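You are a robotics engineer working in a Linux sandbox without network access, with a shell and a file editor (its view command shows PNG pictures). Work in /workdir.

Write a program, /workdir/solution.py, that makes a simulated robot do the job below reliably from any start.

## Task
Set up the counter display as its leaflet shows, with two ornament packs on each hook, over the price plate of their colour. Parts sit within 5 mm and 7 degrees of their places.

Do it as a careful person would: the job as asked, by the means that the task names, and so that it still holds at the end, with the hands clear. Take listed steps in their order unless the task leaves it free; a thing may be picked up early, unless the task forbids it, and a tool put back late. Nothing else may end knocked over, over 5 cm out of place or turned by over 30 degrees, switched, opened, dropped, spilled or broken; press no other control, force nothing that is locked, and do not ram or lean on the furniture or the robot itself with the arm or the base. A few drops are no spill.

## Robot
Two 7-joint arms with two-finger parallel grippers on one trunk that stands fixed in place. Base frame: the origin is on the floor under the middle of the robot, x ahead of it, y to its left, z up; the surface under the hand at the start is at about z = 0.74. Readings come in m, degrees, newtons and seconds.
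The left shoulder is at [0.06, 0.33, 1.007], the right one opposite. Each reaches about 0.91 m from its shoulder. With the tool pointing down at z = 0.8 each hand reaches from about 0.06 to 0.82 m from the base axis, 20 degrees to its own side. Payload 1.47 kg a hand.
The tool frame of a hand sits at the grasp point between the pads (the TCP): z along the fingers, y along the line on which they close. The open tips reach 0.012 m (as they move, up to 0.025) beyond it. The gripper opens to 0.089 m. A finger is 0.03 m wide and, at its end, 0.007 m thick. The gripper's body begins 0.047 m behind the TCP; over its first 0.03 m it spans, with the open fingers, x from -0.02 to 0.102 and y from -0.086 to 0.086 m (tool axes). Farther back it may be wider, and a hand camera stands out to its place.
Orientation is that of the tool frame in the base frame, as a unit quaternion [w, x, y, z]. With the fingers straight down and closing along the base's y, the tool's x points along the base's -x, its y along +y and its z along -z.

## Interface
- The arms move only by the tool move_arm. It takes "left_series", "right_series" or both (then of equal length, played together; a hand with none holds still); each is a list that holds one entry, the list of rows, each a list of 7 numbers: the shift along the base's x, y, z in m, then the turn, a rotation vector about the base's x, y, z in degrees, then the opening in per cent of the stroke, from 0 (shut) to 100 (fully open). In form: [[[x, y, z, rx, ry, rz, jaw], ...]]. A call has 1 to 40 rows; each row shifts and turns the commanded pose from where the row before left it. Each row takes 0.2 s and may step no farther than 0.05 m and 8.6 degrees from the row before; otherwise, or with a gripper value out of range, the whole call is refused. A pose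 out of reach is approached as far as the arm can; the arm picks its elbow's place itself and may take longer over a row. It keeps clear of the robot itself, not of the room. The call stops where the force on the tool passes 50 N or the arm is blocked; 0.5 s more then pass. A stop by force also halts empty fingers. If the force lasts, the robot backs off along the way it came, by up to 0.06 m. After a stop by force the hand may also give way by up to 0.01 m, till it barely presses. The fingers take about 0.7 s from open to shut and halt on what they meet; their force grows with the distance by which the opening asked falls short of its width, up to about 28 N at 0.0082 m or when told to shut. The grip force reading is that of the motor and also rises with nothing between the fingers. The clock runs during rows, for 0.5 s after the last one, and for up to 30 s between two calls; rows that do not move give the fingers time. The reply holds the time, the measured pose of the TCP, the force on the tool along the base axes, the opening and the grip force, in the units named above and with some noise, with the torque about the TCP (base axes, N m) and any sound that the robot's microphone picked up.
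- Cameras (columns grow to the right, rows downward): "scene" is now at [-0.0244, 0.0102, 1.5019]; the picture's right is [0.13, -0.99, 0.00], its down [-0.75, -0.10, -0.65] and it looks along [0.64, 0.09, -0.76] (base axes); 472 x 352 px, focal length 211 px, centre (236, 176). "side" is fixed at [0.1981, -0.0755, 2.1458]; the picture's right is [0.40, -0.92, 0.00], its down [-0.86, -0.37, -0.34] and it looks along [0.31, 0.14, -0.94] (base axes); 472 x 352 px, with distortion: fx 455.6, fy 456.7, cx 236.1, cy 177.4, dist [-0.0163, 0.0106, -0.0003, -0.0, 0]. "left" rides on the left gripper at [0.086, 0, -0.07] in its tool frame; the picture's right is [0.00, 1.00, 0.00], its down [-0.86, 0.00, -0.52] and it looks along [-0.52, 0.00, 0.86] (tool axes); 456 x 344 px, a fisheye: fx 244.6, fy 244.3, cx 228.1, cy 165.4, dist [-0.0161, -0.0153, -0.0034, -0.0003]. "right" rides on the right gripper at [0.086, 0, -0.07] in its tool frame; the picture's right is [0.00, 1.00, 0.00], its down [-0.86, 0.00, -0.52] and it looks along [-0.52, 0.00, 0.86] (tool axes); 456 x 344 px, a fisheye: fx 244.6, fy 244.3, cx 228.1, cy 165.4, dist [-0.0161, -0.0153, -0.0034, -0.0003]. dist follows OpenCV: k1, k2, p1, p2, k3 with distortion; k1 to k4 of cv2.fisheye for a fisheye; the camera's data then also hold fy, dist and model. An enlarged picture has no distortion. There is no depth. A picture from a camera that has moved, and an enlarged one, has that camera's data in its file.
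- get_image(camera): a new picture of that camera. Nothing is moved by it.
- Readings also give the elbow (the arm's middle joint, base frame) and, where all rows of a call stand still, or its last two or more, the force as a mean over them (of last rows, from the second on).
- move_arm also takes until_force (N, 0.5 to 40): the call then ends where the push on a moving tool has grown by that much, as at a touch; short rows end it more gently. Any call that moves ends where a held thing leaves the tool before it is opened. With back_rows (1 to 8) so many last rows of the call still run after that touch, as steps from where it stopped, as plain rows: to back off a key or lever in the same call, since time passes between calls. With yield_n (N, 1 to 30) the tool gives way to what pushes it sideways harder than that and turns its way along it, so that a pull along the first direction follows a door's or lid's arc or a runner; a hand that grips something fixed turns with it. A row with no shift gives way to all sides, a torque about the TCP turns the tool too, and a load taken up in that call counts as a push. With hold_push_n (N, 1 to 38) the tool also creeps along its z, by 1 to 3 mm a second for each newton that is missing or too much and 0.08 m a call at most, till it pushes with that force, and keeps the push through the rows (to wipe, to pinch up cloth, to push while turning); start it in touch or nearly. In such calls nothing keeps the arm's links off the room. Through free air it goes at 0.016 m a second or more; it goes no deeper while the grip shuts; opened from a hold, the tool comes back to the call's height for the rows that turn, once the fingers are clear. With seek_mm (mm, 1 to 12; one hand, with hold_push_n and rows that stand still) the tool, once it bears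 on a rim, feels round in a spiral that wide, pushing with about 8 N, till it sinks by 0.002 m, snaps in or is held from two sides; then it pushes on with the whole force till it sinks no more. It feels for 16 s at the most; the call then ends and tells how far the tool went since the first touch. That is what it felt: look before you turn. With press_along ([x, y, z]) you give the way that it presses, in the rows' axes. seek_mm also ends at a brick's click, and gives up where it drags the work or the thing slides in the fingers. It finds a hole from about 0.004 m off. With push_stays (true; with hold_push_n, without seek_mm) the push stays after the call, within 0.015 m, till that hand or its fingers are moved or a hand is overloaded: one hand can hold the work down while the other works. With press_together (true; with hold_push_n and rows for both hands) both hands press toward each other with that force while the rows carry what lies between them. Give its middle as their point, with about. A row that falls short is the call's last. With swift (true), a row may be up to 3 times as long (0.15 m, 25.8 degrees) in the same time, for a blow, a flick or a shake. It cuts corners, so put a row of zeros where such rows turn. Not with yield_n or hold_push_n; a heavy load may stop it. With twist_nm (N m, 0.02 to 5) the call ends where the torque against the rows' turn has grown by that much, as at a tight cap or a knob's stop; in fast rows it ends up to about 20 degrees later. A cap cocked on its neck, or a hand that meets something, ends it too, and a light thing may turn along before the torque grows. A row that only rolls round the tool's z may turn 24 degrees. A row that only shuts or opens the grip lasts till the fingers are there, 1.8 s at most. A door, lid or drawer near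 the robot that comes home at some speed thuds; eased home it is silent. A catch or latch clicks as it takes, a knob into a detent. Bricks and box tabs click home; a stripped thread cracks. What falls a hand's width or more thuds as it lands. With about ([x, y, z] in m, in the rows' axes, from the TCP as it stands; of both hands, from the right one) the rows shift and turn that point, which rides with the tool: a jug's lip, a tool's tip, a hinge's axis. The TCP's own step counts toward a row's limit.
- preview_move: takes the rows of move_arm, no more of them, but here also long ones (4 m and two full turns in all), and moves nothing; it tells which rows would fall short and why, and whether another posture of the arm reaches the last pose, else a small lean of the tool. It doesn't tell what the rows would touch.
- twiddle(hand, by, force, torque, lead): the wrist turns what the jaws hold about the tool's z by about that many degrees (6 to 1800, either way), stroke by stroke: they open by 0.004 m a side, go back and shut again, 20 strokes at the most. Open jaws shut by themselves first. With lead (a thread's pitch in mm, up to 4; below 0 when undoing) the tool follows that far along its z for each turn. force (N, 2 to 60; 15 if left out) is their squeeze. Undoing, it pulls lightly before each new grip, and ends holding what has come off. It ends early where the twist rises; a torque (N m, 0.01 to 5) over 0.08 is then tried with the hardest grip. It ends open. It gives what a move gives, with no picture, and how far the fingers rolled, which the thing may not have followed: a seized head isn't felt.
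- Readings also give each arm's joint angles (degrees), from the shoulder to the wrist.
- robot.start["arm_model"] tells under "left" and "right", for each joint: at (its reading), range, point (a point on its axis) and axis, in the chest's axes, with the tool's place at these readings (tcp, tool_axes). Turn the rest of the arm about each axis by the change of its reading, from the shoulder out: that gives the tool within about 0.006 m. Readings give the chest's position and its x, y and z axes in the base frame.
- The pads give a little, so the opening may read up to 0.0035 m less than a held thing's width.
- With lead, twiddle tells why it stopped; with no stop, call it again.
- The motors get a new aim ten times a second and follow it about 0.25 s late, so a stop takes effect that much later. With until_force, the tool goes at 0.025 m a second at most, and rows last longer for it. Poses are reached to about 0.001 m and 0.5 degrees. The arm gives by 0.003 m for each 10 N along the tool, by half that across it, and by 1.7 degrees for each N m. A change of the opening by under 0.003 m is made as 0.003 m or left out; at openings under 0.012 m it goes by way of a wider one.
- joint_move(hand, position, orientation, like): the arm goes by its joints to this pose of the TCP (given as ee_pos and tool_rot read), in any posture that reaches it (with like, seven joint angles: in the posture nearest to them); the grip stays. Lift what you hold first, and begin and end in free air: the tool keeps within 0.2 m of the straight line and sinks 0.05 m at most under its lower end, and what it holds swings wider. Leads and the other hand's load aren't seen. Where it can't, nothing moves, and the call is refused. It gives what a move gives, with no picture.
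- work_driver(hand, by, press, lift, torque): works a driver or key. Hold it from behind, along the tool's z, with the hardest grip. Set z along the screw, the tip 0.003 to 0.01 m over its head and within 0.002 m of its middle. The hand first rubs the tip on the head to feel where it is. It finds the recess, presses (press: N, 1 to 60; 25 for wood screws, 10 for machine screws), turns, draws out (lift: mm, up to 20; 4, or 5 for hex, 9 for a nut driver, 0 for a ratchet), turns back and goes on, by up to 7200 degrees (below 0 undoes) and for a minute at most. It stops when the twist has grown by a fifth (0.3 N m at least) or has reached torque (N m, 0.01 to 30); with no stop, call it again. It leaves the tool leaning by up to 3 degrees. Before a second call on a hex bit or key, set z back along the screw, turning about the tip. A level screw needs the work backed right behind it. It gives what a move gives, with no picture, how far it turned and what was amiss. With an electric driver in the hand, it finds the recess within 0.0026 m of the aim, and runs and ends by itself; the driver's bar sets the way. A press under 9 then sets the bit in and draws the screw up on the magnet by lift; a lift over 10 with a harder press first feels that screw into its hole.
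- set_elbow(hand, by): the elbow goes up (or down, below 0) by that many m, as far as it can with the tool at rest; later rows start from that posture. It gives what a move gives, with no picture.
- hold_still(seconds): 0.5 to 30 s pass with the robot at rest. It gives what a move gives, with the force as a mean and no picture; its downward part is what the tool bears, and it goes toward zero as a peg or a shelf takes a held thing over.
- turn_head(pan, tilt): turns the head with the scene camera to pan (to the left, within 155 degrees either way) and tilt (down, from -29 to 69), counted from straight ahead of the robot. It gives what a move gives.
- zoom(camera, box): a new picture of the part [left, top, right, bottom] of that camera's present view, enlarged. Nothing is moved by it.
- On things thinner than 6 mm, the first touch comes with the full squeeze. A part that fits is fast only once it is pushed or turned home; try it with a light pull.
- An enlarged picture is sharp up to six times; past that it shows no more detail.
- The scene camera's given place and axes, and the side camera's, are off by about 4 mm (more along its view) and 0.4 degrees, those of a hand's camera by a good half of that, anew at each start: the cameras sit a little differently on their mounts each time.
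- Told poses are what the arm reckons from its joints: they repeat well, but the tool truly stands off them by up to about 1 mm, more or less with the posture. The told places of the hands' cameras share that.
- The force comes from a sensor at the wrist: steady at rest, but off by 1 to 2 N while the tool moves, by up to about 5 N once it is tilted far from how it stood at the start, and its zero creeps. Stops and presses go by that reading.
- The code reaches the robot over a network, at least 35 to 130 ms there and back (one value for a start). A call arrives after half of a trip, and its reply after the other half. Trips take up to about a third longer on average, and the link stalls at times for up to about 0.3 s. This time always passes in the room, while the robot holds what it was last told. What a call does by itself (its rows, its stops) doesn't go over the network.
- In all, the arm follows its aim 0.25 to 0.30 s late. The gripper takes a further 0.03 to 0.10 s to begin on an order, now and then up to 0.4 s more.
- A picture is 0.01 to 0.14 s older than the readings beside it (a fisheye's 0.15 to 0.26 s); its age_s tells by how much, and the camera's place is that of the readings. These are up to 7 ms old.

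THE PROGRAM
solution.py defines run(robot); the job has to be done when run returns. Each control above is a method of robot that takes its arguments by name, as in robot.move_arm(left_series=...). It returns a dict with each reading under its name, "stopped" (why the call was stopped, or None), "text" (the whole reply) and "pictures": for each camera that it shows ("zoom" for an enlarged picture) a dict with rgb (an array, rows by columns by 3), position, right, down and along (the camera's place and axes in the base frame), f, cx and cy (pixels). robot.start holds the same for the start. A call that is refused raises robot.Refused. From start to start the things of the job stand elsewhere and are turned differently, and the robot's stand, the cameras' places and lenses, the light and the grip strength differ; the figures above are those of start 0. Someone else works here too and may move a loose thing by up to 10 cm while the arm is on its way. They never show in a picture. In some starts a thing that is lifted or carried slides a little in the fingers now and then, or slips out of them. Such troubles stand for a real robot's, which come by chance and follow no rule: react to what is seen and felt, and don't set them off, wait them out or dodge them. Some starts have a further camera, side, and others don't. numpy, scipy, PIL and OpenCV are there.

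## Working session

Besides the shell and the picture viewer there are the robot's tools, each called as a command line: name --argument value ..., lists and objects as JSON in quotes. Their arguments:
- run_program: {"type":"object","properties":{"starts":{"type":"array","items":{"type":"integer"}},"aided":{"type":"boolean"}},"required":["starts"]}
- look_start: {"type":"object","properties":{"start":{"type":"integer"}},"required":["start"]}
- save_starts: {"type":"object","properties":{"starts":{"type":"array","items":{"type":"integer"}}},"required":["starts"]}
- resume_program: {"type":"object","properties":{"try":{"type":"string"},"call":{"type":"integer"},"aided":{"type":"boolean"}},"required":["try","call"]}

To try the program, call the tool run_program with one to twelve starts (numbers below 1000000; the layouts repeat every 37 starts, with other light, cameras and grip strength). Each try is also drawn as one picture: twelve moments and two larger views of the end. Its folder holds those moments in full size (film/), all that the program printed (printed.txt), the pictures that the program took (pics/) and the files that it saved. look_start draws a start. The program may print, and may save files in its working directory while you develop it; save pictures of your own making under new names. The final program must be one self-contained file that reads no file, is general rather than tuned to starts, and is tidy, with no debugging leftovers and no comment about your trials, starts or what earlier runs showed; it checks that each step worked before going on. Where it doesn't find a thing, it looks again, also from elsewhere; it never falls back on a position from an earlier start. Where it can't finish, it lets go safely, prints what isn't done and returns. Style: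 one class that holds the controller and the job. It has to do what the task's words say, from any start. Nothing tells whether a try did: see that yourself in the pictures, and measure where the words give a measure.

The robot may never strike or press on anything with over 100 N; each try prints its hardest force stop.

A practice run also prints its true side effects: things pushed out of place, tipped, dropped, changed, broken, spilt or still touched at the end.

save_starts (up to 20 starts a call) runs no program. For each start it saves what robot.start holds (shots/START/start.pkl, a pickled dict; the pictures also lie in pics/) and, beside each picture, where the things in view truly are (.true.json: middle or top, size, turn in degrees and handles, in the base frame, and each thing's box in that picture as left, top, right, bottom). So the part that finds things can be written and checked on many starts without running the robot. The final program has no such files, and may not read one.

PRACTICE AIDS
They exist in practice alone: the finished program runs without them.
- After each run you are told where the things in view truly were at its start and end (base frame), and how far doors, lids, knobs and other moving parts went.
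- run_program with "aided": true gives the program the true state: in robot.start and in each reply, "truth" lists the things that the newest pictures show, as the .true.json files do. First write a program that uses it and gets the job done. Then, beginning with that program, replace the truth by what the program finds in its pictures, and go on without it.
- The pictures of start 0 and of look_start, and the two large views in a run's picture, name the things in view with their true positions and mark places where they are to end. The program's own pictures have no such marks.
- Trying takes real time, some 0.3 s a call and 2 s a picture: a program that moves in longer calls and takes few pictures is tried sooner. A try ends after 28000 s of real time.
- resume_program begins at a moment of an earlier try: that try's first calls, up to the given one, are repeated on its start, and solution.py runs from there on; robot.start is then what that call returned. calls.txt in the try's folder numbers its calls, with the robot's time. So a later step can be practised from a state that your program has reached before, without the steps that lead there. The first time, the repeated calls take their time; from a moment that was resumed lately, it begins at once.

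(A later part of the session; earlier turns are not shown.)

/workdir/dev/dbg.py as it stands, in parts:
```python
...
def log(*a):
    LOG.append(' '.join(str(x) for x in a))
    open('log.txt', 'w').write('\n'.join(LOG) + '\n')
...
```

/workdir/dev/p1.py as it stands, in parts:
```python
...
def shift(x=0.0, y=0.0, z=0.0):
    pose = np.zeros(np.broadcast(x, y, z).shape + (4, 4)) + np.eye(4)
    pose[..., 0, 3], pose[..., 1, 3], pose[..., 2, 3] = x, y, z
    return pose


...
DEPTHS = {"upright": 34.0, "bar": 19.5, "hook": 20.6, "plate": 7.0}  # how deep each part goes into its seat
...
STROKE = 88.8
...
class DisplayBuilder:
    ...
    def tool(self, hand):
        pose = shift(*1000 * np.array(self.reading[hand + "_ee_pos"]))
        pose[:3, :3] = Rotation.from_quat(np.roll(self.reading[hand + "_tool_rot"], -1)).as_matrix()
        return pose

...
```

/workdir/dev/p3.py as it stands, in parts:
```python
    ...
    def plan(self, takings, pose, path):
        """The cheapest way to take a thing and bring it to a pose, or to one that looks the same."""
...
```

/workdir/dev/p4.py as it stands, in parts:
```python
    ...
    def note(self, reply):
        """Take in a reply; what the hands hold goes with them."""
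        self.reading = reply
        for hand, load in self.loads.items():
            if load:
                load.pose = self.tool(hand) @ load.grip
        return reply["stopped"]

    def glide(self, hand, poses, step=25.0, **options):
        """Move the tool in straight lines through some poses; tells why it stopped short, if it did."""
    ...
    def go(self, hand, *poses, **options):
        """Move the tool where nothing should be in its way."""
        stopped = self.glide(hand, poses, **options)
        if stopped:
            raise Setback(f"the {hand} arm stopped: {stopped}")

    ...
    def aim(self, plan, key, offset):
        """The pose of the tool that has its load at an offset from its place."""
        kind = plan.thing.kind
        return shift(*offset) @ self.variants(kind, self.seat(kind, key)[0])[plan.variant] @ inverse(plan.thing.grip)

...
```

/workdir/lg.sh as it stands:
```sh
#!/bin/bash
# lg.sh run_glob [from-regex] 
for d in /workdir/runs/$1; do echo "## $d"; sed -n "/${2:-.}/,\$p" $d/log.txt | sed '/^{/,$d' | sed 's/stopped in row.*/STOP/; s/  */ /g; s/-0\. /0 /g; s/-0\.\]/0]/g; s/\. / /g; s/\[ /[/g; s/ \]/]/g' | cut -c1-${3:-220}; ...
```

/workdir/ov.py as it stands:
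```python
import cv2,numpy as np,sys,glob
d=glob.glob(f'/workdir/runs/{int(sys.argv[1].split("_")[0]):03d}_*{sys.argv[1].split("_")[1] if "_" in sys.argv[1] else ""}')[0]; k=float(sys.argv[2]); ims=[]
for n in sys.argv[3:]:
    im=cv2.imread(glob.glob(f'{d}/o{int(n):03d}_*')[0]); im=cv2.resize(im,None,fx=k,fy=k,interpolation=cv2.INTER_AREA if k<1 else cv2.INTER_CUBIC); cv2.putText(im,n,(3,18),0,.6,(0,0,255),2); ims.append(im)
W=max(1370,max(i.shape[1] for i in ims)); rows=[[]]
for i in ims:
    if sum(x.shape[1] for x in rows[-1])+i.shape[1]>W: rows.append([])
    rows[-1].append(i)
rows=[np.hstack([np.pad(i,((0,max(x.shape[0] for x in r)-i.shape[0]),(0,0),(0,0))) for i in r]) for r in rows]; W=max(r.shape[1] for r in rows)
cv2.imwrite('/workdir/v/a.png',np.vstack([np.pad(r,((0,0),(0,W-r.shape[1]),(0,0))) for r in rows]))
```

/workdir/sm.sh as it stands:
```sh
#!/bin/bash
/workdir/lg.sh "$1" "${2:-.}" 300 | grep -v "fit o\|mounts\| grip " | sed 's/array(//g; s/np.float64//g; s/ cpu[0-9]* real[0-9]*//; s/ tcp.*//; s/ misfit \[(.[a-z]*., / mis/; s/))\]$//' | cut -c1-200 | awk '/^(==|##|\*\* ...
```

```bash
cd /workdir/dev; cat p3.py
```

```text
    # ------------------------------------------------------ reach and clearance

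    def postures(self, hand, tools):
        """For each pose of the tool: the postures that give it, and how awkward they are."""
        rolls = around(165, 5)
        flange = (tools[..., None, :, :] @ turn("z", rolls - 180))[..., :3, :3]
        ray = tools[..., None, :3, 3] - flange @ WRIST - self.shoulders[hand]
        upper, fore = norm(UPPER_ARM), norm(FOREARM)
        upper_slant, fore_slant = np.arctan2(*UPPER_ARM[::2]), np.arctan2(*FOREARM[::2])
        bend = np.arccos(((dot(ray, ray) - upper ** 2 - fore ** 2) / (2 * upper * fore)).clip(-1, 1))
        elbow = bend + upper_slant - fore_slant
        slant = upper_slant + np.arctan2(fore * np.sin(bend), upper + fore * np.cos(bend))
        ray, pitch_axis = unit(ray), flange[..., 1]
        across = pitch_axis - dot(ray, pitch_axis)[..., None] * ray
        share = -dot(ray, pitch_axis) / (np.tan(elbow - slant) * norm(across) + 1e-9)
        possible, share, across = (bend > 0.3) & (abs(share) < 1), share.clip(-1, 1)[..., None], unit(across)
        joints, costs = [], []
        for branch in (1, -1):
            sag = share * across + branch * np.sqrt(1 - share ** 2) * np.cross(ray, across)
            y, cos, sin = np.cross(ray, sag), np.cos(slant)[..., None], np.sin(slant)[..., None]
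            x, z = sin * ray + cos * sag, cos * ray - sin * sag
            sign = np.where(x[..., 2] > 0, -1, 1)
            fore_x = np.cos(elbow)[..., None] * x - np.sin(elbow)[..., None] * z
            fore_z = np.cross(fore_x, y)
            q = np.degrees(np.stack([-np.arctan2(sign * z[..., 1], sign * z[..., 0]),
                                     sign * np.arccos(z[..., 2].clip(-1, 1)),
                                     -np.arctan2(sign * y[..., 2], -sign * x[..., 2]), elbow,
                                     np.arctan2(dot(fore_x, pitch_axis), dot(y, pitch_axis)),
                                     np.arctan2(-dot(fore_z, flange[..., 0]), dot(fore_z, flange[..., 2])),
                                     np.radians(rolls) + 0 * elbow], -1))
            q[..., ::2] *= SIDES[hand]
            swivel = np.degrees(np.arctan2(y[..., 2], -sag[..., 2]))
            spare = np.minimum(q - self.limits[0], self.limits[1] - q)
            cost = ((swivel / 50) ** 2 + (q[..., 4] / 120) ** 2 + ((1 - spare / 30).clip(0) ** 2).sum(-1)
                    + ((70 - q[..., 3]).clip(0) / 25) ** 2 + 2 * np.exp(-(q[..., 5].clip(0) / 25) ** 2)
                    + ((q[..., [3, 5]] - 135).clip(0) ** 2).sum(-1) / 200)
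            joints.append(q)
            costs.append(np.where(possible & (spare.min(-1) > 8) & (abs(swivel) < 80), cost, np.inf))
        return np.concatenate(joints, -2), np.concatenate(costs, -1)

    def easiest(self, hand, paths):
        """For each short path of the tool: the postures along it, and how awkward they are."""
        joints, costs = self.postures(hand, paths)
        costs = costs.mean(1)
        return joints[np.arange(len(paths)), :, costs.argmin(1)], costs.min(1)

    def akin(self, hand, tool, like):
        """The posture for a pose of the tool that is most like another one; None if there is none."""
        joints, costs = self.postures(hand, tool)
        change = joints - like
        change[:, 0], change[:, 2] = change[:, 0] + change[:, 2], 0.2 * (change[:, 0] - change[:, 2])
        costs = norm(change) + 5 * costs
        return joints[costs.argmin()] if np.isfinite(costs.min()) and norm(change[costs.argmin()]) < 90 else None

    def obstacles(self, but=()):
        """Points on everything that stands on the work top."""
        return np.vstack([apply(thing.pose, thing.shape.cloud) for thing in self.things
                          if not any(thing is other for other in but)] + [self.clutter])

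    def surroundings(self, hand):
        """Points on all that an arm has to keep clear of."""
        other = [apply(pose, skin(boxes, 30)) for pose, boxes in self.arm_solids(OTHER[hand])]
        return np.vstack([thin(self.obstacles([self.loads[hand]]), 8), skin(TRUNK, 50), *other])

    def room(self, solids, points, limit):
        """The least distance, up to a limit, of solids from some points, the work top and the wall."""
        for pose, boxes in solids:
            tips = apply(pose, corners(boxes))
            limit = min(limit, tips[:, 2].min() - TABLE, self.before_wall(tips).min())
            if limit <= 0:
                return 0.0
            limit = gaps(boxes, (points - pose[:3, 3]) @ pose[:3, :3], np.zeros((1, 3)), limit)[0]
        return limit

    def hand_solids(self, hand, tool):
        """A hand and what it holds, with the tool at a pose."""
        load = self.loads[hand]
        return [(tool, hand_boxes(self.opening(hand)))] + ([(tool @ load.grip, load.shape.bulk)] if load else [])

    def arm_room(self, hand, joints, points, limit):
        _, fore, wrist, tool = self.links(hand, joints)
        return self.room(self.hand_solids(hand, tool) + list(zip((fore, wrist), LINK_BOXES[1:])), points, limit)

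    # ------------------------------------------------------------------ routes

    def way_out(self, hand, tool, joints, points):
        """A pose in free air, with its posture, that the tool gets to in a straight line from a tight place."""
        start = self.arm_room(hand, joints, points, FREE)
        best = start, tool, joints
        inward = unit((self.shoulders[hand] - tool[:3, 3]) * (1, 1, 0))
        ways = [UP - tool[:3, 2], -tool[:3, 2], UP, UP + inward, UP + 3 * inward, -tool[:3, 1], tool[:3, 1]]
        for way in unit(np.array(ways)):
            posture, room = joints, start
            for length in np.arange(12, 200, 12):
                if best[0] >= FREE:
                    return best[1:]
                pose = shift(*length * way) @ tool
                posture = self.akin(hand, pose, posture)
                before, room = room, -1 if posture is None else self.arm_room(hand, posture, points, FREE)
                if room < min(before - 0.5, 6) or room <= 0 and length > 25:
                    break
                if room > best[0] + 1:
                    best = room, pose, posture
        return best[1:]

    def route(self, hand, start, goal, points):
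        """The postures to pass through between two others, keeping a load over the work top."""
        nodes = [start, goal, PARKED]
        for joints, (back, up) in product((start, goal, (start + goal) / 2), ((0, 90), (90, 90), (60, 200), (200, 150))):
            tool = self.links(hand, joints)[3]
            inward = unit((self.shoulders[hand] - tool[:3, 3]) * (1, 1, 0))
            nodes.append(self.akin(hand, shift(*back * inward + up * UP) @ tool, joints))
        nodes += list(start + self.chance.random((24, 7)) * (goal - start) + self.chance.normal(0, 15, (24, 7)))
        nodes = np.array([q for q in nodes if q is not None and (abs(q - self.limits.mean(0))
                                                                 < np.ptp(self.limits, axis=0) / 2 + 1).all()])
        needed = min(self.arm_room(hand, joints, points, FREE) for joints in (start, goal)) * 0.75
        lengths = norm((nodes[:, None] - nodes) * JOINT_WEIGHTS) + 20
        checked = set()
        while True:
            distances, previous = dijkstra(lengths, indices=1, return_predecessors=True)
            if distances[0] > 1e5:
                raise Setback("no free way for the arm")
            path = [0]
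            while path[-1] != 1:
                path.append(previous[path[-1]])
            for a, b in set(zip(path, path[1:])) - checked:
                between = np.linspace(nodes[a], nodes[b], int(lengths[a, b] / 3))
                if not all(self.arm_room(hand, q, points, needed + 1) > needed
                           for q in self.chance.permutation(between[1:])):
                    lengths[a, b] = lengths[b, a] = 1e6
                    break
                if self.loads[hand] and not self.over_top(self.links(hand, between)[3][:, :3, 3], 30).all():
                    lengths[a, b] = lengths[b, a] = lengths[a, b] + 150
                checked |= {(a, b), (b, a)}
            else:
                if sum(lengths[a, b] for a, b in zip(path, path[1:])) < distances[0] + 1:
                    return nodes[path]

    def insight(self, edges, eyes, solids):
        """For each eye: how firmly the edges that it sees pin down a shift, as a matrix."""
        edges = edges[:48]
        rays = edges[:, :3] - eyes[:, None]
        hidden = self.hidden(np.tile(edges[:, :3], (len(eyes), 1)), np.repeat(eyes, len(edges), 0), solids)
        normals = np.cross(unit(rays), edges[:, 3:]) * ~hidden.reshape(*rays.shape[:2], 1)
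        return normals.transpose(0, 2, 1) @ normals / len(edges)

    def vantage(self, hand, groups, others=(), distances=(220, 290, 370), lowest=15):
        """A pose and posture from which a hand sees of some groups of edges what some other eyes do not."""
        middle = np.mean([group[:, :3].mean(0) for group in groups], 0)
        azimuth, elevation, distance = grid(np.arange(0, 360, 15), np.arange(lowest, 85, 13), distances).T
        views = shift(*middle) @ turn("z", azimuth) @ turn("y", 90 + elevation) @ shift(z=-distance)
        near = (norm(views[:, :3, 3] - self.shoulders[hand]) < 800) & (self.before_wall(views[:, :3, 3]) > 120)
        views, costs = views[near], distance[near] / 150
        solids = [(thing.pose, thing.shape.boxes) for thing in self.things] + self.arm_solids(OTHER[hand])[:3]
        solids.append((self.tool(OTHER[hand]), hand_boxes(self.opening(OTHER[hand]))[:-2]))
        for group in groups:
            known = 0.004 * np.eye(3) + (self.insight(group, np.array(others), solids).sum(0) if len(others) else 0)
            fresh = self.insight(group, views[:, :3, 3], solids)
            costs += (3 * np.log(np.trace(inverse(known + fresh), axis1=1, axis2=2))
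                      - np.log(np.trace(fresh, axis1=1, axis2=2) + 0.02)) / len(groups) ** 0.5
        for eye in others:
            costs += 2 * (views[:, :3, 2] @ unit(middle - eye)) ** 2
        holds = turn("z", np.arange(0, 360, 60)) @ turn("y", 15) @ shift(*-self.eyes[hand][:3, 3])
        points, best = self.surroundings(hand), (np.inf, None, None)
        for batch in np.array_split(costs.argsort(), 12):
            if not len(batch) or costs[batch[0]] + 1 > best[0]:
                break
            tools = (views[batch, None] @ holds).reshape(-1, 4, 4)
            joints, effort = self.easiest(hand, tools[:, None])
            total = np.repeat(costs[batch], len(holds)) + 0.5 * effort + norm(joints[:, 0] - self.joints(hand)) / 400
            for k in total.argsort():
                if total[k] < best[0] and self.arm_room(hand, joints[k, 0], points, 55) > 54:
                    best = total[k], tools[k], joints[k, 0]
        return best[1:]

    # ------------------------------------------------------------------- grips

    @staticmethod
    def grip_table(kind):
        """The tool's poses in a part's frame, the widths held, and the cost of each with each shift of the pads."""
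        frames, widths, costs = [], [], []
        pad = grid(around(14, 2), [0], np.arange(-17, 12, 2))
        for (axis, width, spot, cost), tilt in product(GRIPS[kind], np.arange(0, 360, 15)):
            frame = shift(*spot) @ (turn("z", 90), np.eye(4), turn("x", 90))[axis] @ turn("y", tilt)
            row = []
            for move in PAD_SHIFTS:
                sides = [inside(SHAPES[kind].boxes, apply(frame, pad + move + (0, s * (width / 2 - 0.3), 0)))
                         for s in (-1, 1)]
                touch = pad[sides[0] | sides[1]]
                firm = min(map(np.sum, sides)) >= 10
                row.append(cost + 40 / touch.var(0).sum() + (norm(touch.mean(0)) / 12) ** 2 if firm else np.inf)
            for flip in (0, 180):
                frames.append(frame @ shift(z=12 - tip_depth(width)) @ turn("z", flip))
                widths.append(width)
                costs.append(np.array(row)[[((PAD_SHIFTS == move * (-1 if flip else 1, 1, 1)).all(1)).argmax()
                                            for move in PAD_SHIFTS]])
        return SimpleNamespace(frames=np.array(frames), widths=np.array(widths), costs=np.array(costs))

    def options(self, thing, pose, path, slack, wanted=None, table=None):
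        """For each hand, grip and shift: the cost of holding a thing at a pose and along a path that leads there."""
        table = table or self.grip_tables[thing.kind]
        tools = pose @ table.frames
        costs = np.full((len(SIDES), *table.costs.shape), np.inf)
        wanted = np.isfinite(table.costs if wanted is None else wanted) & np.isinf(costs) & (tools[:, 2, 2:3] < 0.1)
        rows = np.flatnonzero(wanted.any((0, 2)))
        if not len(rows):
            return costs
        paths = np.stack([tools[rows], shift(*path[0]) @ tools[rows], tools[rows] @ shift(z=-STANDOFF)], 1)
        points = self.obstacles([thing])
        rough = np.vstack([thin(points, 16), skin(TRUNK, 50)])
        points = points[norm(points - pose[:3, 3]) < 380]
        points = np.vstack([points[norm(points - pose[:3, 3]) < thing.shape.radius + 110], thin(points, 10)])
        own = apply(pose, thing.shape.cloud)
        reach = np.full(costs.shape[:2], np.inf)
        for h, hand in enumerate(SIDES):
            for row, joints, cost in zip(rows, *self.easiest(hand, paths)):
                if np.isfinite(cost) and wanted[h, row].any():
                    frames = self.links(hand, joints[0])[1:3]
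                    room = self.room(list(zip(frames, LINK_BOXES[1:])), rough, 40)
                    reach[h, row] = cost + 10 / room if room > 10 else np.inf
        for row in np.flatnonzero(np.isfinite(reach).any(0)):
            tool, width = tools[row], table.widths[row]
            shut, spread = hand_boxes(width), hand_boxes(width + 2 * slack)
            spread[:, 0, 2] -= STANDOFF
            tips = apply(tool, corners(np.vstack([shut, spread])))
            room = np.minimum(tips[:, 2].min() - TABLE + PAD_SHIFTS @ tool[2, :3], self.before_wall(tips).min() - 10)
            local = apply(inverse(tool), points)
            tests = [(spread, apply(inverse(tool), own), 2), (spread, local, 10)]
            for boxes, cloud, limit in tests + [(shut, local - step @ tool[:3, :3], 10) for step in path]:
                live = np.flatnonzero((room > 0.8) & wanted[:, row].any(0))
                if len(live):
                    room[live] = np.minimum(room[live], 10 / limit * gaps(boxes, cloud, PAD_SHIFTS[live], limit))
            tight = np.where((room > 0.8) & wanted[:, row], 4 / room.clip(0.8, 10), np.inf)
            costs[:, row] = reach[:, row, None] + tight + table.costs[row] / 2 + 0.4 * (1 + tool[2, 2])
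        return costs

    def takings(self, thing, pose=None, wanted=None):
        """The ways to have a thing in a hand: as it is held now, or picked up from a pose."""
        if pose is None and any(thing is load for load in self.loads.values()):
            costs = np.full((len(SIDES), 1, len(PAD_SHIFTS)), np.inf)
            costs[[thing is self.loads[hand] for hand in SIDES], 0, 0] = 0
            table = SimpleNamespace(frames=inverse(thing.grip)[None], widths=[thing.width],
                                    costs=np.zeros(costs.shape[1:]))
        else:
            table, path = self.grip_tables[thing.kind], np.outer((LIFT, LIFT / 2, 0), UP)
            costs = self.options(thing, thing.pose if pose is None else pose, path, PICK_SLACK, wanted)
        return SimpleNamespace(thing=thing, table=table, costs=costs)

    def plan(self, takings, pose, path):
        """The cheapest way to take a thing and bring it to a pose, or to one that looks the same."""
        thing, table, picks = takings.thing, takings.table, takings.costs
        targets = self.variants(thing.kind, pose)
        costs = np.array([picks + self.options(thing, target, path, PLACE_SLACK, picks, table) for target in targets])
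        t, h, row, k = np.unravel_index(costs.argmin(), costs.shape)
        return SimpleNamespace(cost=costs.min(), thing=thing, hand=list(SIDES)[h], variant=t, target=targets[t],
                               frame=table.frames[row] @ shift(*PAD_SHIFTS[k]), width=table.widths[row])

    # ------------------------------------------------------------------ places

    def holder(self, kind, key):
        """The thing that has been put in a place of the display, if any."""
        return next((thing for thing in self.all(kind) if thing.place == key), None)

    def seat(self, kind, key):
        """A place of the display: the pose of its part, the offsets of the way there, and what bears the part."""
        base = self.all("base")[0]
        if kind == "upright":
            pose, bearers = base.pose @ shift(key * SOCKET[0], SOCKET[1], FLOOR) @ turn("z", 90 + 90 * key), [base]
        elif kind == "plate":
            pose, bearers = base.pose @ shift(COLUMNS[key], RAIL, FLOOR), [base]
        elif kind == "bar":
            bearers = [self.holder("upright", side) for side in (-1, 1)]
            left, right = (apply(upright.pose, (0, 0, SLOT_FLOOR)) for upright in bearers)
            pose = shift(*(left + right) / 2) @ turn("z", np.degrees(np.arctan2(*(right - left)[1::-1])))
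        elif kind == "hook":
            bearers = [self.holder("bar", 0)]
            facing = turn("z", 0 if bearers[0].pose[:3, 0] @ base.pose[:3, 0] > 0 else 180)
            pose = bearers[0].pose @ facing @ shift(COLUMNS[key], 0, NOTCH_FLOOR - CLIP_CEILING)
        else:
            bearers = [self.holder("hook", key[0])]
            (_, knee, tip), depth = np.array(ROD), PACK_DEPTHS[key[1]]
            rod = apply(bearers[0].pose, [tip - (0, 14, 0), tip - (0, 0, 1.5), knee + UP, (0, -depth, knee[2])])
            pose = shift(*rod[-1] - (HOLE + HOLE_RADIUS - ROD_RADIUS) * UP)
            pose[:3, :3] = base.pose[:3, :3]
            return pose, np.vstack([rod - pose[:3, 3] - HOLE * UP, 0.4 * UP]), bearers
        return pose, np.outer((DEPTHS[kind] + HOVER, DEPTHS[kind] / 2, 0), UP), bearers

    @staticmethod
    def variants(kind, pose):
        return [pose, pose @ turn("z", 180)] if kind in REVERSIBLE else [pose]

    def free_poses(self, thing):
        """Poses in which a thing could be stood on the bare work top, the roomiest first."""
        points = thin(self.obstacles([thing]), 10)
        spots = thin(self.bare, 25)
        spots = spots[self.over_top(spots, 45)]
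        room = norm(spots[:, None, :2] - points[:, :2]).min(1)
        order = np.argsort(norm(spots[:, :2] - (470, 0)) / 5 - room.clip(0, 90))
        chosen, poses = np.full((1, 3), np.inf), []
        for spot in spots[order]:
            if len(chosen) < 8 and norm(chosen - spot).min() > 70:
                turns = shift(*spot) @ turn("z", np.arange(0, 180 if thing.kind in REVERSIBLE else 360, 45))
                turns = [pose for pose in turns if self.over_top(apply(pose, corners(thing.shape.bulk)), 20).all()
                         and gaps(thing.shape.bulk, apply(inverse(pose), points), np.zeros((1, 3)), 20)[0] > 18]
                chosen, poses = np.vstack([chosen, spot]) if turns else chosen, poses + turns
        return poses

    def plan_stopover(self, takings, pose, path):
        """The best way to stand a thing somewhere on the work top from where it can be taken on to a pose."""
        thing, best = takings.thing, SimpleNamespace(cost=np.inf)
        places = [self.options(thing, target, path, PLACE_SLACK) for target in self.variants(thing.kind, pose)]
        for number, stop in enumerate(self.free_poses(thing)):
            if best.cost < 7 + number / 3:
                break
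            plan = self.plan(takings, stop, np.outer((15, 0), UP))
            if plan.cost < best.cost:
                plan.cost += min((self.takings(thing, stop, costs).costs + costs).min() for costs in places)
                best = min(best, plan, key=lambda option: option.cost)
        return best

    def loose(self, kind, key):
        """The parts that could go to a place."""
        colour = key if kind == "plate" else key[0] if kind == "pack" else None
        return [thing for thing in self.all(kind, colour) if thing.place is None]

    def plan_ahead(self):
        """A stopover for a part that the growing display would put out of reach, if there is such a part."""
        real = list(self.things)
        now = {id(thing): self.takings(thing) for thing in real if thing.kind in GRIPS and thing.place is None}
        try:
            for kind, key in PLACES:
                if not self.holder(kind, key):
                    pose, path, _ = self.seat(kind, key)
                    for part in self.loose(kind, key):
                        if self.takings(part).costs.min() > max(5, now[id(part)].costs.min() + 1):
                            plan = self.plan_stopover(now[id(part)], pose, path)
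                            if np.isfinite(plan.cost):
                                return plan
                    self.things.append(SimpleNamespace(kind=kind, colour=None, shape=SHAPES[kind], pose=pose, place=key))
        finally:
            self.things = real
```

```bash
cd /workdir/dev; cat dbg.py; cat sm.sh lg.sh ov.py mk.py; ls /workdir/runs; ls /workdir/runs/014_start10 | head -100
```

```text
import pickle, time, traceback
np.set_printoptions(suppress=True, precision=2, linewidth=200)
LOG = []
def log(*a):
    LOG.append(' '.join(str(x) for x in a))
    open('log.txt', 'w').write('\n'.join(LOG) + '\n')
def yaw_(T): return np.degrees(np.arctan2(T[1, 0], T[0, 0]))
LAST = []
def print(*a, _p=print):
    LAST.append(str(a[0])); _p(*a)
class Spy:
    def __init__(s, r): s.r = r; s.start = r.start; s.Refused = r.Refused; s.n = 0; s.pics = 0; s.times = {}
    def __getattr__(s, name):
        def f(**k):
            t = time.time()
            try: rep = getattr(s.r, name)(**k)
            except s.r.Refused as e:
                s.n += 1; log('  REFUSED', name, str(e)[:150]); raise
            s.times.setdefault(name, []).append(time.time() - t)
            s.n += 1; s.pics += name in ('zoom', 'get_image')
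            return rep
        return f
class Debug(DisplayBuilder):
    shot = 0
    def overlay(self, pics, things, tag):
        ims = []
        for p in pics:
            im = cv2.resize(p.image[:, :, ::-1].clip(0, 255).astype('u1'), None, fx=1, fy=1)
            told = p.pose; p.pose = getattr(p, 'fitted', told) if tag != 'search' else told
            for th in things:
                for u in self.outline(p, th.shape, th.pose, self.screens(p, [th]))[1]:
                    cv2.circle(im, tuple(((u - .5) * 16).astype(int)), 8, (255, 0, 255), -1, cv2.LINE_AA, 4)
            ims.append(im); p.pose = told
        if ims:
            h = max(i.shape[0] for i in ims); self.shot += 1
            cv2.imwrite('o%03d_%s.jpg' % (self.shot, tag), np.hstack([np.pad(i, ((0, h - i.shape[0]), (0, 0), (0, 0))) for i in ims]))
    def fit(self, pictures, members, reach, **k):
        before = [m[0].pose for m in members]
        r = super().fit(pictures, members, reach, **k)
        if not self.quiet:
            self.overlay(pictures, [m[0] for m in members], members[0][0].kind)
            members = members[:1] if len(members) > 6 else members[:3]
            log('  fit o%d' % self.shot, ' ; '.join('%s %.2f/%.2f %s' % (m[0].kind, s, m[0].seen, np.round(difference(np.eye(4), inverse(b) @ m[0].pose), 1)) for m, s, b in zip(members, r, before)), 'wob', np.round([norm(p.fitted[:3, 3] - p.pose[:3, 3]) for p in pictures], 1))
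            if k.get('mounts'): log('  mounts', [(c, difference(np.eye(4), self.mounts[c])) for c in k['mounts']])
        return r
    quiet = False
    def find(self, *a, **k):
        q, self.quiet = self.quiet, True
        try: return super().find(*a, **k)
        finally: self.quiet = q
    def check_loose(self, pictures, things):
        q, self.quiet = self.quiet, True
        try: r = super().check_loose(pictures, things)
        finally: self.quiet = q
        gone = [t for t in things if not any(t is x for x in self.things)]
        if gone: self.overlay(pictures, things, 'search'); log('  gone o%d' % self.shot, [(t.kind, round(t.seen, 2)) for t in gone])
        return r
    def search(self, pictures, thorough):
        pickle.dump((self.state(), [{**{k: v for k, v in vars(p).items() if k != 'maps'}, 'image': p.image.astype('u1')} for p in pictures]), open('search%04d_%d.pkl' % (self.robot.n, thorough), 'wb'))
        old = list(self.things); super().search(pictures, thorough); self.overlay(pictures, self.things, 'search')
        log('search o%d' % self.shot, thorough, 'missing', self.wanted(), 'weak', [(t.kind, np.round(t.pose[:3, 3]), *map(float, t.why[:3])) for t in self.things if not any(t is x for x in old) and (t.why[0] < .68 or len(old) > 5)])
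    def check_placed(self, things, *a):
        super().check_placed(things, *a); log('  misfit', [(t.kind, np.round(self.misfit(t), 1)) for t in things])
    def find_in_hand(self, *a):
        r = super().find_in_hand(*a)
        if r > 3.5: log('  SLIDE %.1f' % r)
        return r
    def take_stock(self):
        log('** #%d SETBACK' % self.robot.n, LAST[-1]); return super().take_stock()
    def move_aside(self, plan):
        log(' aside', plan.thing.kind, np.round(plan.target[:2, 3])); return super().move_aside(plan)
    def glide(self, hand, poses, **k):
        n = self.robot.n
        r = super().glide(hand, poses, **k)
        if r and not VERBOSE: log('   #%d stop %.1f' % (self.robot.n, norm(difference(poses[-1], self.tool(hand))[:3])), '' if 'force on the tool' in r else r[:80])
        if VERBOSE: log('   #%d glide' % self.robot.n, hand[0], 'err', difference(poses[-1], self.tool(hand)), 'F', self.reading[hand + '_contact_force'], str(r)[:60] if r else '')
        return r
    def grip(self, hand, opening):
        super().grip(hand, opening)
        if VERBOSE or opening in (0, 41, 15): log('   #%d grip' % self.robot.n, hand[0], opening, self.opening(hand), self.reading[hand + '_gripper_force'])
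    def swing(self, hand, joints):
        super().swing(hand, joints)
        if abs(self.joints(hand) - joints)[[1, 3, 5]].max() > 12: log('   swing off', hand[0], np.round(joints), np.round(self.joints(hand)))
    def state(self):
        d = {k: v for k, v in vars(self).items() if k not in ('robot', 'reading', 'grip_tables', 'lenses', 'debug')}
        d['things'] = [{k: v for k, v in vars(t).items() if k != 'shape'} for t in self.things]
        d['loads'] = {h: next((i for i, t in enumerate(self.things) if t is l), None) for h, l in self.loads.items()}
        return d
    def restore(self, d):
        vars(self).update(d)
        self.things = [SimpleNamespace(**t, shape=SHAPES[t['kind']]) for t in d['things']]
        self.loads = {h: None if i is None else self.things[i] for h, i in d['loads'].items()}
    def fill(self, kind, key):
        pickle.dump(self.state(), open('state%04d.pkl' % self.robot.n, 'wb'))
        log('== #%d t%.0f cpu%.0f real%.0f' % (self.robot.n, self.reading['time_s'], time.process_time(), time.time() - T0), kind, key)
        if STOP and (kind, key) == STOP: raise KeyboardInterrupt
        return super().fill(kind, key)
    def pick(self, plan):
        T = plan.thing.pose @ plan.frame
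        log(' pick', plan.hand, plan.thing.kind, np.round(plan.thing.pose[:3, 3]), 'w', plan.width, 'tilt %.0f cost %.1f' % (np.degrees(np.arccos(-T[2, 2])), plan.cost), 'tcp', np.round(plan.frame[:3, 3]))
        return super().pick(plan)
    def get_bearings(self):
        if RESUME:
            import base64, zlib
            self.restore(pickle.loads(zlib.decompress(base64.b64decode(RESUME)))); self.robot.n = RESUME_AT
        else: super().get_bearings()
def run(robot):
    global T0
    T0 = time.time(); spy = Spy(robot); b = Debug(spy)
    try: b.run()
    except KeyboardInterrupt: pass
    except Exception: tb = [l.strip() for l in traceback.format_exc().splitlines() if '~' not in l and '^' not in l]; log('EXC', ' | '.join(tb[-5:])); print(tb[-1])
    log('END #%d pics %d t%.0f cpu%.0f real%.0f' % (spy.n, spy.pics, b.reading['time_s'], time.process_time(), time.time() - T0))
    log({k: (len(v), round(sum(v))) for k, v in spy.times.items()})
    for t in b.things: log('  ', t.kind, t.colour, t.place, np.round(apply(t.pose, t.shape.middle), 1), round(yaw_(t.pose), 1))
    print(LOG[-len(b.things) - 2])
import sys,zlib,base64
a=dict(x.split('=',1) for x in sys.argv[1:] if '=' in x)
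s=''.join(open(f'/workdir/dev/p{i}.py').read() for i in(1,2,3,4))
if 'final' not in sys.argv:
    s+=open('/workdir/dev/dbg.py').read()
    r=a.get('resume')
    s+='VERBOSE=%s\nSTOP=%s\nRESUME=%r\nRESUME_AT=%s\n'%(a.get('v','0'),a.get('stop','None'),r and base64.b64encode(zlib.compress(open(r,'rb').read())),r and int(r[-8:-4]))
    if 'extra' in a: s+=open(a['extra']).read()
open('/workdir/solution.py','w').write(s); compile(s,'s','exec'); print(len(s.splitlines()),'lines')
003_start0
004_start21
005_start0
006_start0
007_start0
008_start0
008_start1
009_start10
009_start11
009_start12
009_start14
009_start19
009_start2
009_start21
009_start23
009_start31
009_start5
010_start0
011_start0
012_start0
013_start0
013_start10
013_start24
014_start0
014_start10
014_start24
calls.txt
film
film.png
log.txt
o001_base.jpg
o002_base.jpg
o003_leaflet.jpg
o004_search.jpg
o005_base.jpg
o006_upright.jpg
o007_upright.jpg
o008_upright.jpg
o009_upright.jpg
o010_upright.jpg
o011_upright.jpg
o012_upright.jpg
o013_upright.jpg
o014_upright.jpg
o015_upright.jpg
o016_bar.jpg
o017_bar.jpg
o018_bar.jpg
o019_bar.jpg
o020_hook.jpg
o021_hook.jpg
o022_hook.jpg
o023_hook.jpg
o024_hook.jpg
o025_hook.jpg
o026_hook.jpg
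o027_hook.jpg
o028_hook.jpg
o029_hook.jpg
o030_hook.jpg
o031_hook.jpg
o032_plate.jpg
o033_plate.jpg
o034_plate.jpg
o035_plate.jpg
o036_plate.jpg
o037_plate.jpg
o038_plate.jpg
o039_plate.jpg
o040_plate.jpg
o041_plate.jpg
o042_search.jpg
o043_plate.jpg
o044_plate.jpg
o045_plate.jpg
o046_plate.jpg
o047_plate.jpg
o048_search.jpg
o049_plate.jpg
o050_plate.jpg
o051_plate.jpg
o052_plate.jpg
o053_plate.jpg
o054_search.jpg
o055_plate.jpg
o056_plate.jpg
o057_plate.jpg
o058_plate.jpg
o059_plate.jpg
o060_search.jpg
o061_plate.jpg
o062_plate.jpg
o063_plate.jpg
o064_plate.jpg
o065_plate.jpg
o066_search.jpg
o067_plate.jpg
o068_plate.jpg
o069_plate.jpg
o070_plate.jpg
o071_plate.jpg
pics
printed.txt
search0078_0.pkl
search0466_0.pkl
search0591_0.pkl
search0716_0.pkl
search0840_0.pkl
search0964_0.pkl
solution.py
state0078.pkl
state0111.pkl
state0118.pkl
state0122.pkl
state0154.pkl
state0192.pkl
state0226.pkl
state0261.pkl
state0298.pkl
state0327.pkl
state0466.pkl
state0591.pkl
state0716.pkl
state0840.pkl
state0964.pklcat: sm.sh: No such file or directory
cat: lg.sh: No such file or directory
cat: ov.py: No such file or directory
```

```bash
cd /workdir; ls; ls dev; cat sm.sh lg.sh ov.py 2>/dev/null; grep -n "plate" runs/014_start10/log.txt | cut -c1-260 | head -30
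```

```text
dev
lg.sh
mont.py
ov.py
pics
runs
shots
show.py
sm.sh
solution.py
start0
summ.py
surv
v
base_lib.py
chk.py
dbg.py
dimfit.py
ed.py
ex1.py
ex2.py
f1.pkl
f2.pkl
f3.pkl
feas.py
fit1.py
fit2.py
fit3.py
kin.py
mk.py
mkw.py
mos.py
np_.py
old
p1.py
p2.py
p3.py
p4.py
t1.py
t2.py
tv.py
tvall.sh
#!/bin/bash
/workdir/lg.sh "$1" "${2:-.}" 300 | grep -v "fit o\|mounts\| grip " | sed 's/array(//g; s/np.float64//g; s/ cpu[0-9]* real[0-9]*//; s/ tcp.*//; s/ misfit \[(.[a-z]*., / mis/; s/))\]$//' | cut -c1-200 | awk '/^(==|##|\*\*|END|EXC)/{printf "\n%s", $0; next} {printf " |%s", $0}'; echo
#!/bin/bash
# lg.sh run_glob [from-regex] 
for d in /workdir/runs/$1; do echo "## $d"; sed -n "/${2:-.}/,\$p" $d/log.txt | sed '/^{/,$d' | sed 's/stopped in row.*/STOP/; s/  */ /g; s/-0\. /0 /g; s/-0\.\]/0]/g; s/\. / /g; s/\[ /[/g; s/ \]/]/g' | cut -c1-${3:-220}; done
import cv2,numpy as np,sys,glob
d=glob.glob(f'/workdir/runs/{int(sys.argv[1].split("_")[0]):03d}_*{sys.argv[1].split("_")[1] if "_" in sys.argv[1] else ""}')[0]; k=float(sys.argv[2]); ims=[]
for n in sys.argv[3:]:
    im=cv2.imread(glob.glob(f'{d}/o{int(n):03d}_*')[0]); im=cv2.resize(im,None,fx=k,fy=k,interpolation=cv2.INTER_AREA if k<1 else cv2.INTER_CUBIC); cv2.putText(im,n,(3,18),0,.6,(0,0,255),2); ims.append(im)
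W=max(1370,max(i.shape[1] for i in ims)); rows=[[]]
for i in ims:
    if sum(x.shape[1] for x in rows[-1])+i.shape[1]>W: rows.append([])
    rows[-1].append(i)
rows=[np.hstack([np.pad(i,((0,max(x.shape[0] for x in r)-i.shape[0]),(0,0),(0,0))) for i in r]) for r in rows]; W=max(r.shape[1] for r in rows)
cv2.imwrite('/workdir/v/a.png',np.vstack([np.pad(r,((0,0),(0,W-r.shape[1]),(0,0))) for r in rows]))
69:== #298 t471 cpu109 real734 plate blue
70: pick right plate [440. 144. 745.] w 4 tilt 15 cost 3.5 tcp [17.  0. 45.]
71:  fit o32 plate 0.93/0.46 [ 1.1 -0.8  0.  -0.   0.   0.9] wob [0.1]
73:  fit o33 plate 0.93/0.74 [ 0.  -0.5 -0.4 -0.8  0.   0.4] wob [0.3 0.4]
74:  fit o34 plate 0.97/1.43 [-0.6 -0.2 -0.2 -0.8  0.   0.2] ; base 0.70/0.95 [-0.1  0.4 -0.  -0.  -0.   0.1] ; upright 0.81/0.20 [-0.4  0.3  0.  -0.6  0.3  0.1] wob [0.5 0.6 0.9 0.6]
76:  fit o35 plate 0.95/1.09 [ 0.2 -0.1 -0.3 -0.6 -0.2 -0.3] ; base 0.81/0.40 [-0.2  0.1  0.  -0.  -0.  -0. ] wob [0.2 0.1]
77:  misfit [('plate', array([0.9, 0.5]))]
78:== #327 t518 cpu118 real808 plate red
79: pick left plate [481. 137. 745.] w 46 tilt 15 cost 4.9 tcp [ 0.  0. 38.]
80:  fit o36 plate 0.93/0.45 [-0.1 -0.4 -0.  -0.   0.  -0.5] wob [0.4]
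82:  fit o37 plate 0.95/0.80 [ 0.2 -0.3 -0.8  0.1 -0.   0.3] wob [1.7 1.5]
83:  fit o38 plate 0.88/1.80 [ 0.4 -0.5 -0.7  0.9  0.2  0.5] ; base 0.87/1.39 [ 0.   0.1  0.  -0.  -0.   0.1] ; upright 0.86/0.49 [-0.  -0.1 -0.  -0.1  0.3  0.6] wob [1.3 0.4 1.4 0.2]
90:  fit o39 plate 0.90/1.74 [ 0.5 -0.4 -0.6  0.9  0.3  0.3] ; base 0.87/1.39 [ 0.  -0.1  0.  -0.  -0.   0. ] ; upright 0.83/0.49 [-0.  -0.1 -0.  -0.1  0.4  0.5] wob [1.6 0.6 1.5 0.3]
97:  fit o40 plate 0.86/1.75 [ 0.4 -0.3 -0.5  0.2  0.2  0.3] ; base 0.85/1.43 [-0.1  0.1  0.  -0.  -0.   0. ] ; upright 0.82/0.49 [-0.   0.1 -0.  -0.1  0.3  0.4] wob [1.5 1.5 0.9 0.5]
104:  fit o41 plate 0.89/1.55 [ 0.5 -0.4 -0.3  0.3  0.3  0.4] ; base 0.86/1.40 [-0.2  0.   0.  -0.  -0.   0. ] ; upright 0.79/0.48 [ 0.1  0.1 -0.  -0.1  0.4  0.5] wob [1.4 0.6 1.2 0.5]
111:** #447 SETBACK the plate does not go into its place
114:== #466 t675 cpu130 real1094 plate red
115:  fit o43 plate 0.95/0.79 [-0.   0.1 -0.3 -0.2 -0.1 -0.1] wob [1.2 1.3]
116:  fit o44 plate 0.89/1.80 [-0.5  1.5  0.2  0.5  0.2  0.1] ; base 0.82/1.45 [ 0.1  0.2  0.1 -0.  -0.   0.2] ; upright 0.90/0.21 [-0.  -0.1  0.   0.4 -0.1  0.2] wob [1.3 0.7 1.3 0.7]
123:  fit o45 plate 0.89/1.79 [-0.4  1.5  0.2  0.3  0.3  0. ] ; base 0.81/1.44 [-0.2 -0.4  0.  -0.  -0.  -0. ] ; upright 0.91/0.20 [ 0.1 -0.   0.   0.4 -0.4  0.1] wob [0.9 1.1 0.9 0.8]
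130:  fit o46 plate 0.90/1.82 [-0.5  0.9  0.1  0.3  0.2  0.1] ; base 0.82/1.43 [-0.  -0.3  0.  -0.  -0.   0. ] ; upright 0.89/0.20 [ 0.   0.   0.   0.3 -0.2  0.1] wob [0.9 0.8 1.1 0.6]
137:  fit o47 plate 0.87/1.57 [-0.5  0.5  0.3 -0.2  0.2 -0.1] ; base 0.87/1.42 [-0.1 -0.3  0.  -0.  -0.   0. ] ; upright 0.88/0.19 [ 0.2 -0.   0.   0.2 -0.   0.3] wob [1.1 0.6 1.5 0.5]
144:** #571 SETBACK the plate does not go into its place
147:== #591 t802 cpu141 real1358 plate red
148:  fit o49 plate 0.95/0.78 [ 0.1 -0.5 -0.5  0.2 -0.1 -0. ] wob [1.2 1.3]
149:  fit o50 plate 0.84/1.59 [-0.   0.9  0.3  0.5  0.1  0.1] ; base 0.84/1.51 [-0.4 -0.3  0.  -0.  -0.   0.1] ; upright 0.90/0.20 [ 0.  -0.2  0.   0.4 -0.5  0.2] wob [1.2 1.3 1.2 1.2]
156:  fit o51 plate 0.87/1.59 [-0.   0.8  0.2  0.5 -0.   0.2] ; base 0.82/1.50 [-0.1 -0.2  0.  -0.  -0.   0. ] ; upright 0.89/0.20 [-0.  -0.   0.   0.3 -0.4  0. ] wob [1.1 1.  1.1 1.1]
163:  fit o52 plate 0.89/1.58 [-0.   0.4  0.2  0.7 -0.1  0.2] ; base 0.85/1.47 [-0.1 -0.3  0.  -0.  -0.   0. ] ; upright 0.88/0.19 [ 0.1 -0.1  0.   0.2 -0.   0.2] wob [1.1 1.1 1.5 0.9]
170:  fit o53 plate 0.84/1.54 [-0.   0.4  0.3  0.6 -0.   0.1] ; base 0.82/1.50 [-0.  -0.1  0.  -0.  -0.   0. ] ; upright 0.88/0.20 [ 0.1  0.1  0.   0.2 -0.1  0. ] wob [1.4 0.7 1.2 0.8]
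177:** #697 SETBACK the plate does not go into its place
```

```bash
cd /workdir; python3 ov.py 14_10 0.9 38 44; sed -n 78,100p runs/014_start10/log.txt | cut -c1-200
```

```text
== #327 t518 cpu118 real808 plate red
 pick left plate [481. 137. 745.] w 46 tilt 15 cost 4.9 tcp [ 0.  0. 38.]
  fit o36 plate 0.93/0.45 [-0.1 -0.4 -0.  -0.   0.  -0.5] wob [0.4]
   #339 grip l 0 46.0 22.7
  fit o37 plate 0.95/0.80 [ 0.2 -0.3 -0.8  0.1 -0.   0.3] wob [1.7 1.5]
  fit o38 plate 0.88/1.80 [ 0.4 -0.5 -0.7  0.9  0.2  0.5] ; base 0.87/1.39 [ 0.   0.1  0.  -0.  -0.   0.1] ; upright 0.86/0.49 [-0.  -0.1 -0.  -0.1  0.3  0.6] wob [1.3 0.4 1.4 0.2]
   #359 stop 8.9 
   #362 stop 8.4 
   #365 stop 8.6 
   #368 stop 9.4 
   #371 stop 9.4 
   #374 stop 9.2 
  fit o39 plate 0.90/1.74 [ 0.5 -0.4 -0.6  0.9  0.3  0.3] ; base 0.87/1.39 [ 0.  -0.1  0.  -0.  -0.   0. ] ; upright 0.83/0.49 [-0.  -0.1 -0.  -0.1  0.4  0.5] wob [1.6 0.6 1.5 0.3]
   #383 stop 8.2 
   #386 stop 9.1 
   #389 stop 8.7 
   #392 stop 8.9 
   #395 stop 9.3 
   #398 stop 8.7 
  fit o40 plate 0.86/1.75 [ 0.4 -0.3 -0.5  0.2  0.2  0.3] ; base 0.85/1.43 [-0.1  0.1  0.  -0.  -0.   0. ] ; upright 0.82/0.49 [-0.   0.1 -0.  -0.1  0.3  0.4] wob [1.5 1.5 0.9 0.5]
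   #407 stop 7.5 
   #410 stop 9.1 
   #413 stop 9.0 
```

View /workdir/v/a.png

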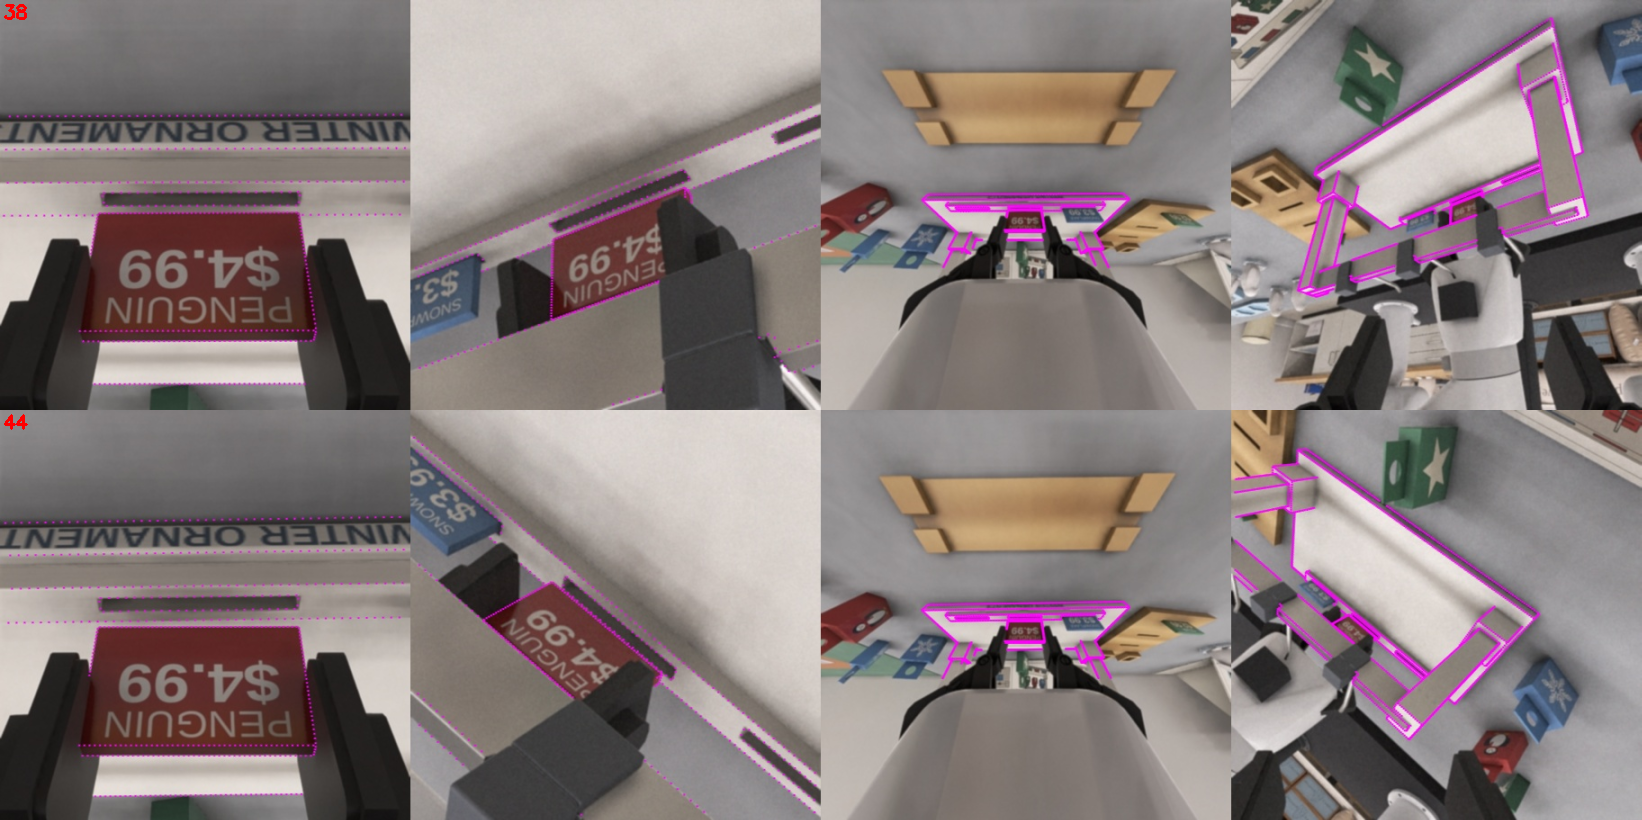

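```bash
cd /workdir/dev; cat > x1.py <<'EOF'

def insert(self, plan, key):
    hand, depth = plan.hand, DEPTHS[plan.thing.kind]
    seated = self.aim(plan, key, (0, 0, 0))
    self.go(hand, shift(z=depth + 2) @ seated, step=4, until_force=6)
    self.glide(hand, [shift(z=-1.5) @ seated], step=1.5, until_force=2.5)
    rel = lambda: np.round(plan.target[:3, :3].T @ (self.tool(hand)[:3, 3] - seated[:3, 3]), 2)
    log('   touch', rel(), self.reading[hand + '_contact_force'])
    if rel()[2] > 2:
        t = self.reading['time_s']
        rows = [[0, 0, 0, 0, 0, 0, 100 * self.jaws[hand] / STROKE]] * 2
        r = self.robot.move_arm(**{hand + "_series": [rows]}, hold_push_n=6, seek_mm=4, press_along=[0, 0, -1])
        self.note(r); self.aims[hand] = self.tool(hand)
        log('   seek', rel(), self.reading[hand + '_contact_force'], 'dt %.1f' % (r['time_s'] - t), r['stopped'], repr(r['text'][:600]))
    return rel()[2] < 2
DisplayBuilder.insert = insert
EOF
python3 mk.py extra=x1.py resume=/workdir/runs/014_start10/state0327.pkl "stop=('pack',('red',0))"; sed -n 325,330p /workdir/runs/014_start10/calls.txt | cut -c1-150
```

```text
1721 lines
325 518.4 s move_arm
326 518.5 s zoom
327 518.6 s zoom
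328 523.6 s move_arm
329 525.6 s joint_move
330 528.0 s joint_move
```

resume_program --try "014_start10" --call 327

```text
start 10: the program crashed; ended at 519 s after 0 calls; force stops 0; side effects: none; picture: runs/015_start10/film.png
truly, at the start (base frame, m): display base middle [0.437, -0.092, 0.763], turned -90.0 degrees; slotted upright middle [0.531, 0.166, 0.82], turned -98.0 degrees; slotted upright middle [0.522, 0.097, 0.82], turned 82.0 degrees; notched crossbar middle [0.23, -0.031, 0.751], turned 91.0 degrees; bar hook middle [0.41, 0.283, 0.755], turned -176.0 degrees; snowflake ornament pack middle [0.464, -0.289, 0.778], turned -107.0 degrees; snowflake ornament pack middle [0.49, -0.428, 0.778], turned -46.0 degrees; price plate middle [0.443, 0.143, 0.76], turned -98.0 degrees; bar hook middle [0.271, 0.235, 0.755], turned 54.0 degrees; penguin ornament pack middle [0.714, -0.35, 0.778], turned -83.0 degrees; penguin ornament pack middle [0.373, -0.307, 0.778], turned -35.0 degrees; price plate middle [0.482, 0.137, 0.76], turned -98.0 degrees; bar hook middle [0.547, 0.241, 0.755], turned -98.0 degrees; star ornament pack middle [0.551, -0.101, 0.778], turned -162.0 degrees; star ornament pack middle [0.32, -0.36, 0.778], turned -176.0 degrees; price plate middle [0.403, 0.148, 0.76], turned -98.0 degrees
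truly, at the end (base frame, m): display base middle [0.437, -0.092, 0.763], turned -90.0 degrees; slotted upright middle [0.476, 0.036, 0.827], turned -90.0 degrees; slotted upright middle [0.477, -0.22, 0.827], turned 90.0 degrees; notched crossbar middle [0.477, -0.092, 0.893], turned -90.0 degrees; bar hook middle [0.442, -0.017, 0.897], turned -90.0 degrees; snowflake ornament pack middle [0.464, -0.289, 0.778], turned -107.0 degrees; snowflake ornament pack middle [0.49, -0.428, 0.778], turned -46.0 degrees; price plate middle [0.382, -0.017, 0.767], turned -90.0 degrees; bar hook middle [0.443, -0.167, 0.897], turned -90.0 degrees; penguin ornament pack middle [0.714, -0.35, 0.778], turned -83.0 degrees; penguin ornament pack middle [0.373, -0.307, 0.778], turned -35.0 degrees; price plate middle [0.482, 0.137, 0.76], turned -98.0 degrees; bar hook middle [0.442, -0.093, 0.897], turned -90.0 degrees; star ornament pack middle [0.551, -0.101, 0.778], turned -162.0 degrees; star ornament pack middle [0.32, -0.36, 0.778], turned -176.0 degrees; price plate middle [0.403, 0.148, 0.76], turned -98.0 degrees
Traceback (most recent call last):
  File "solution.py", line 1694, in run
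    T0 = time.time(); spy = Spy(robot); b = Debug(spy)
                                            ~~~~~^^^^^
  File "solution.py", line 286, in __init__
    self.lenses = {camera: self.picture(camera, robot.start["pictures"][camera]) for camera in self.mounts}
                                                ~~~~~~~~~~~~~~~~~~~~~~~^^^^^^^^
KeyError: 'scene'
```

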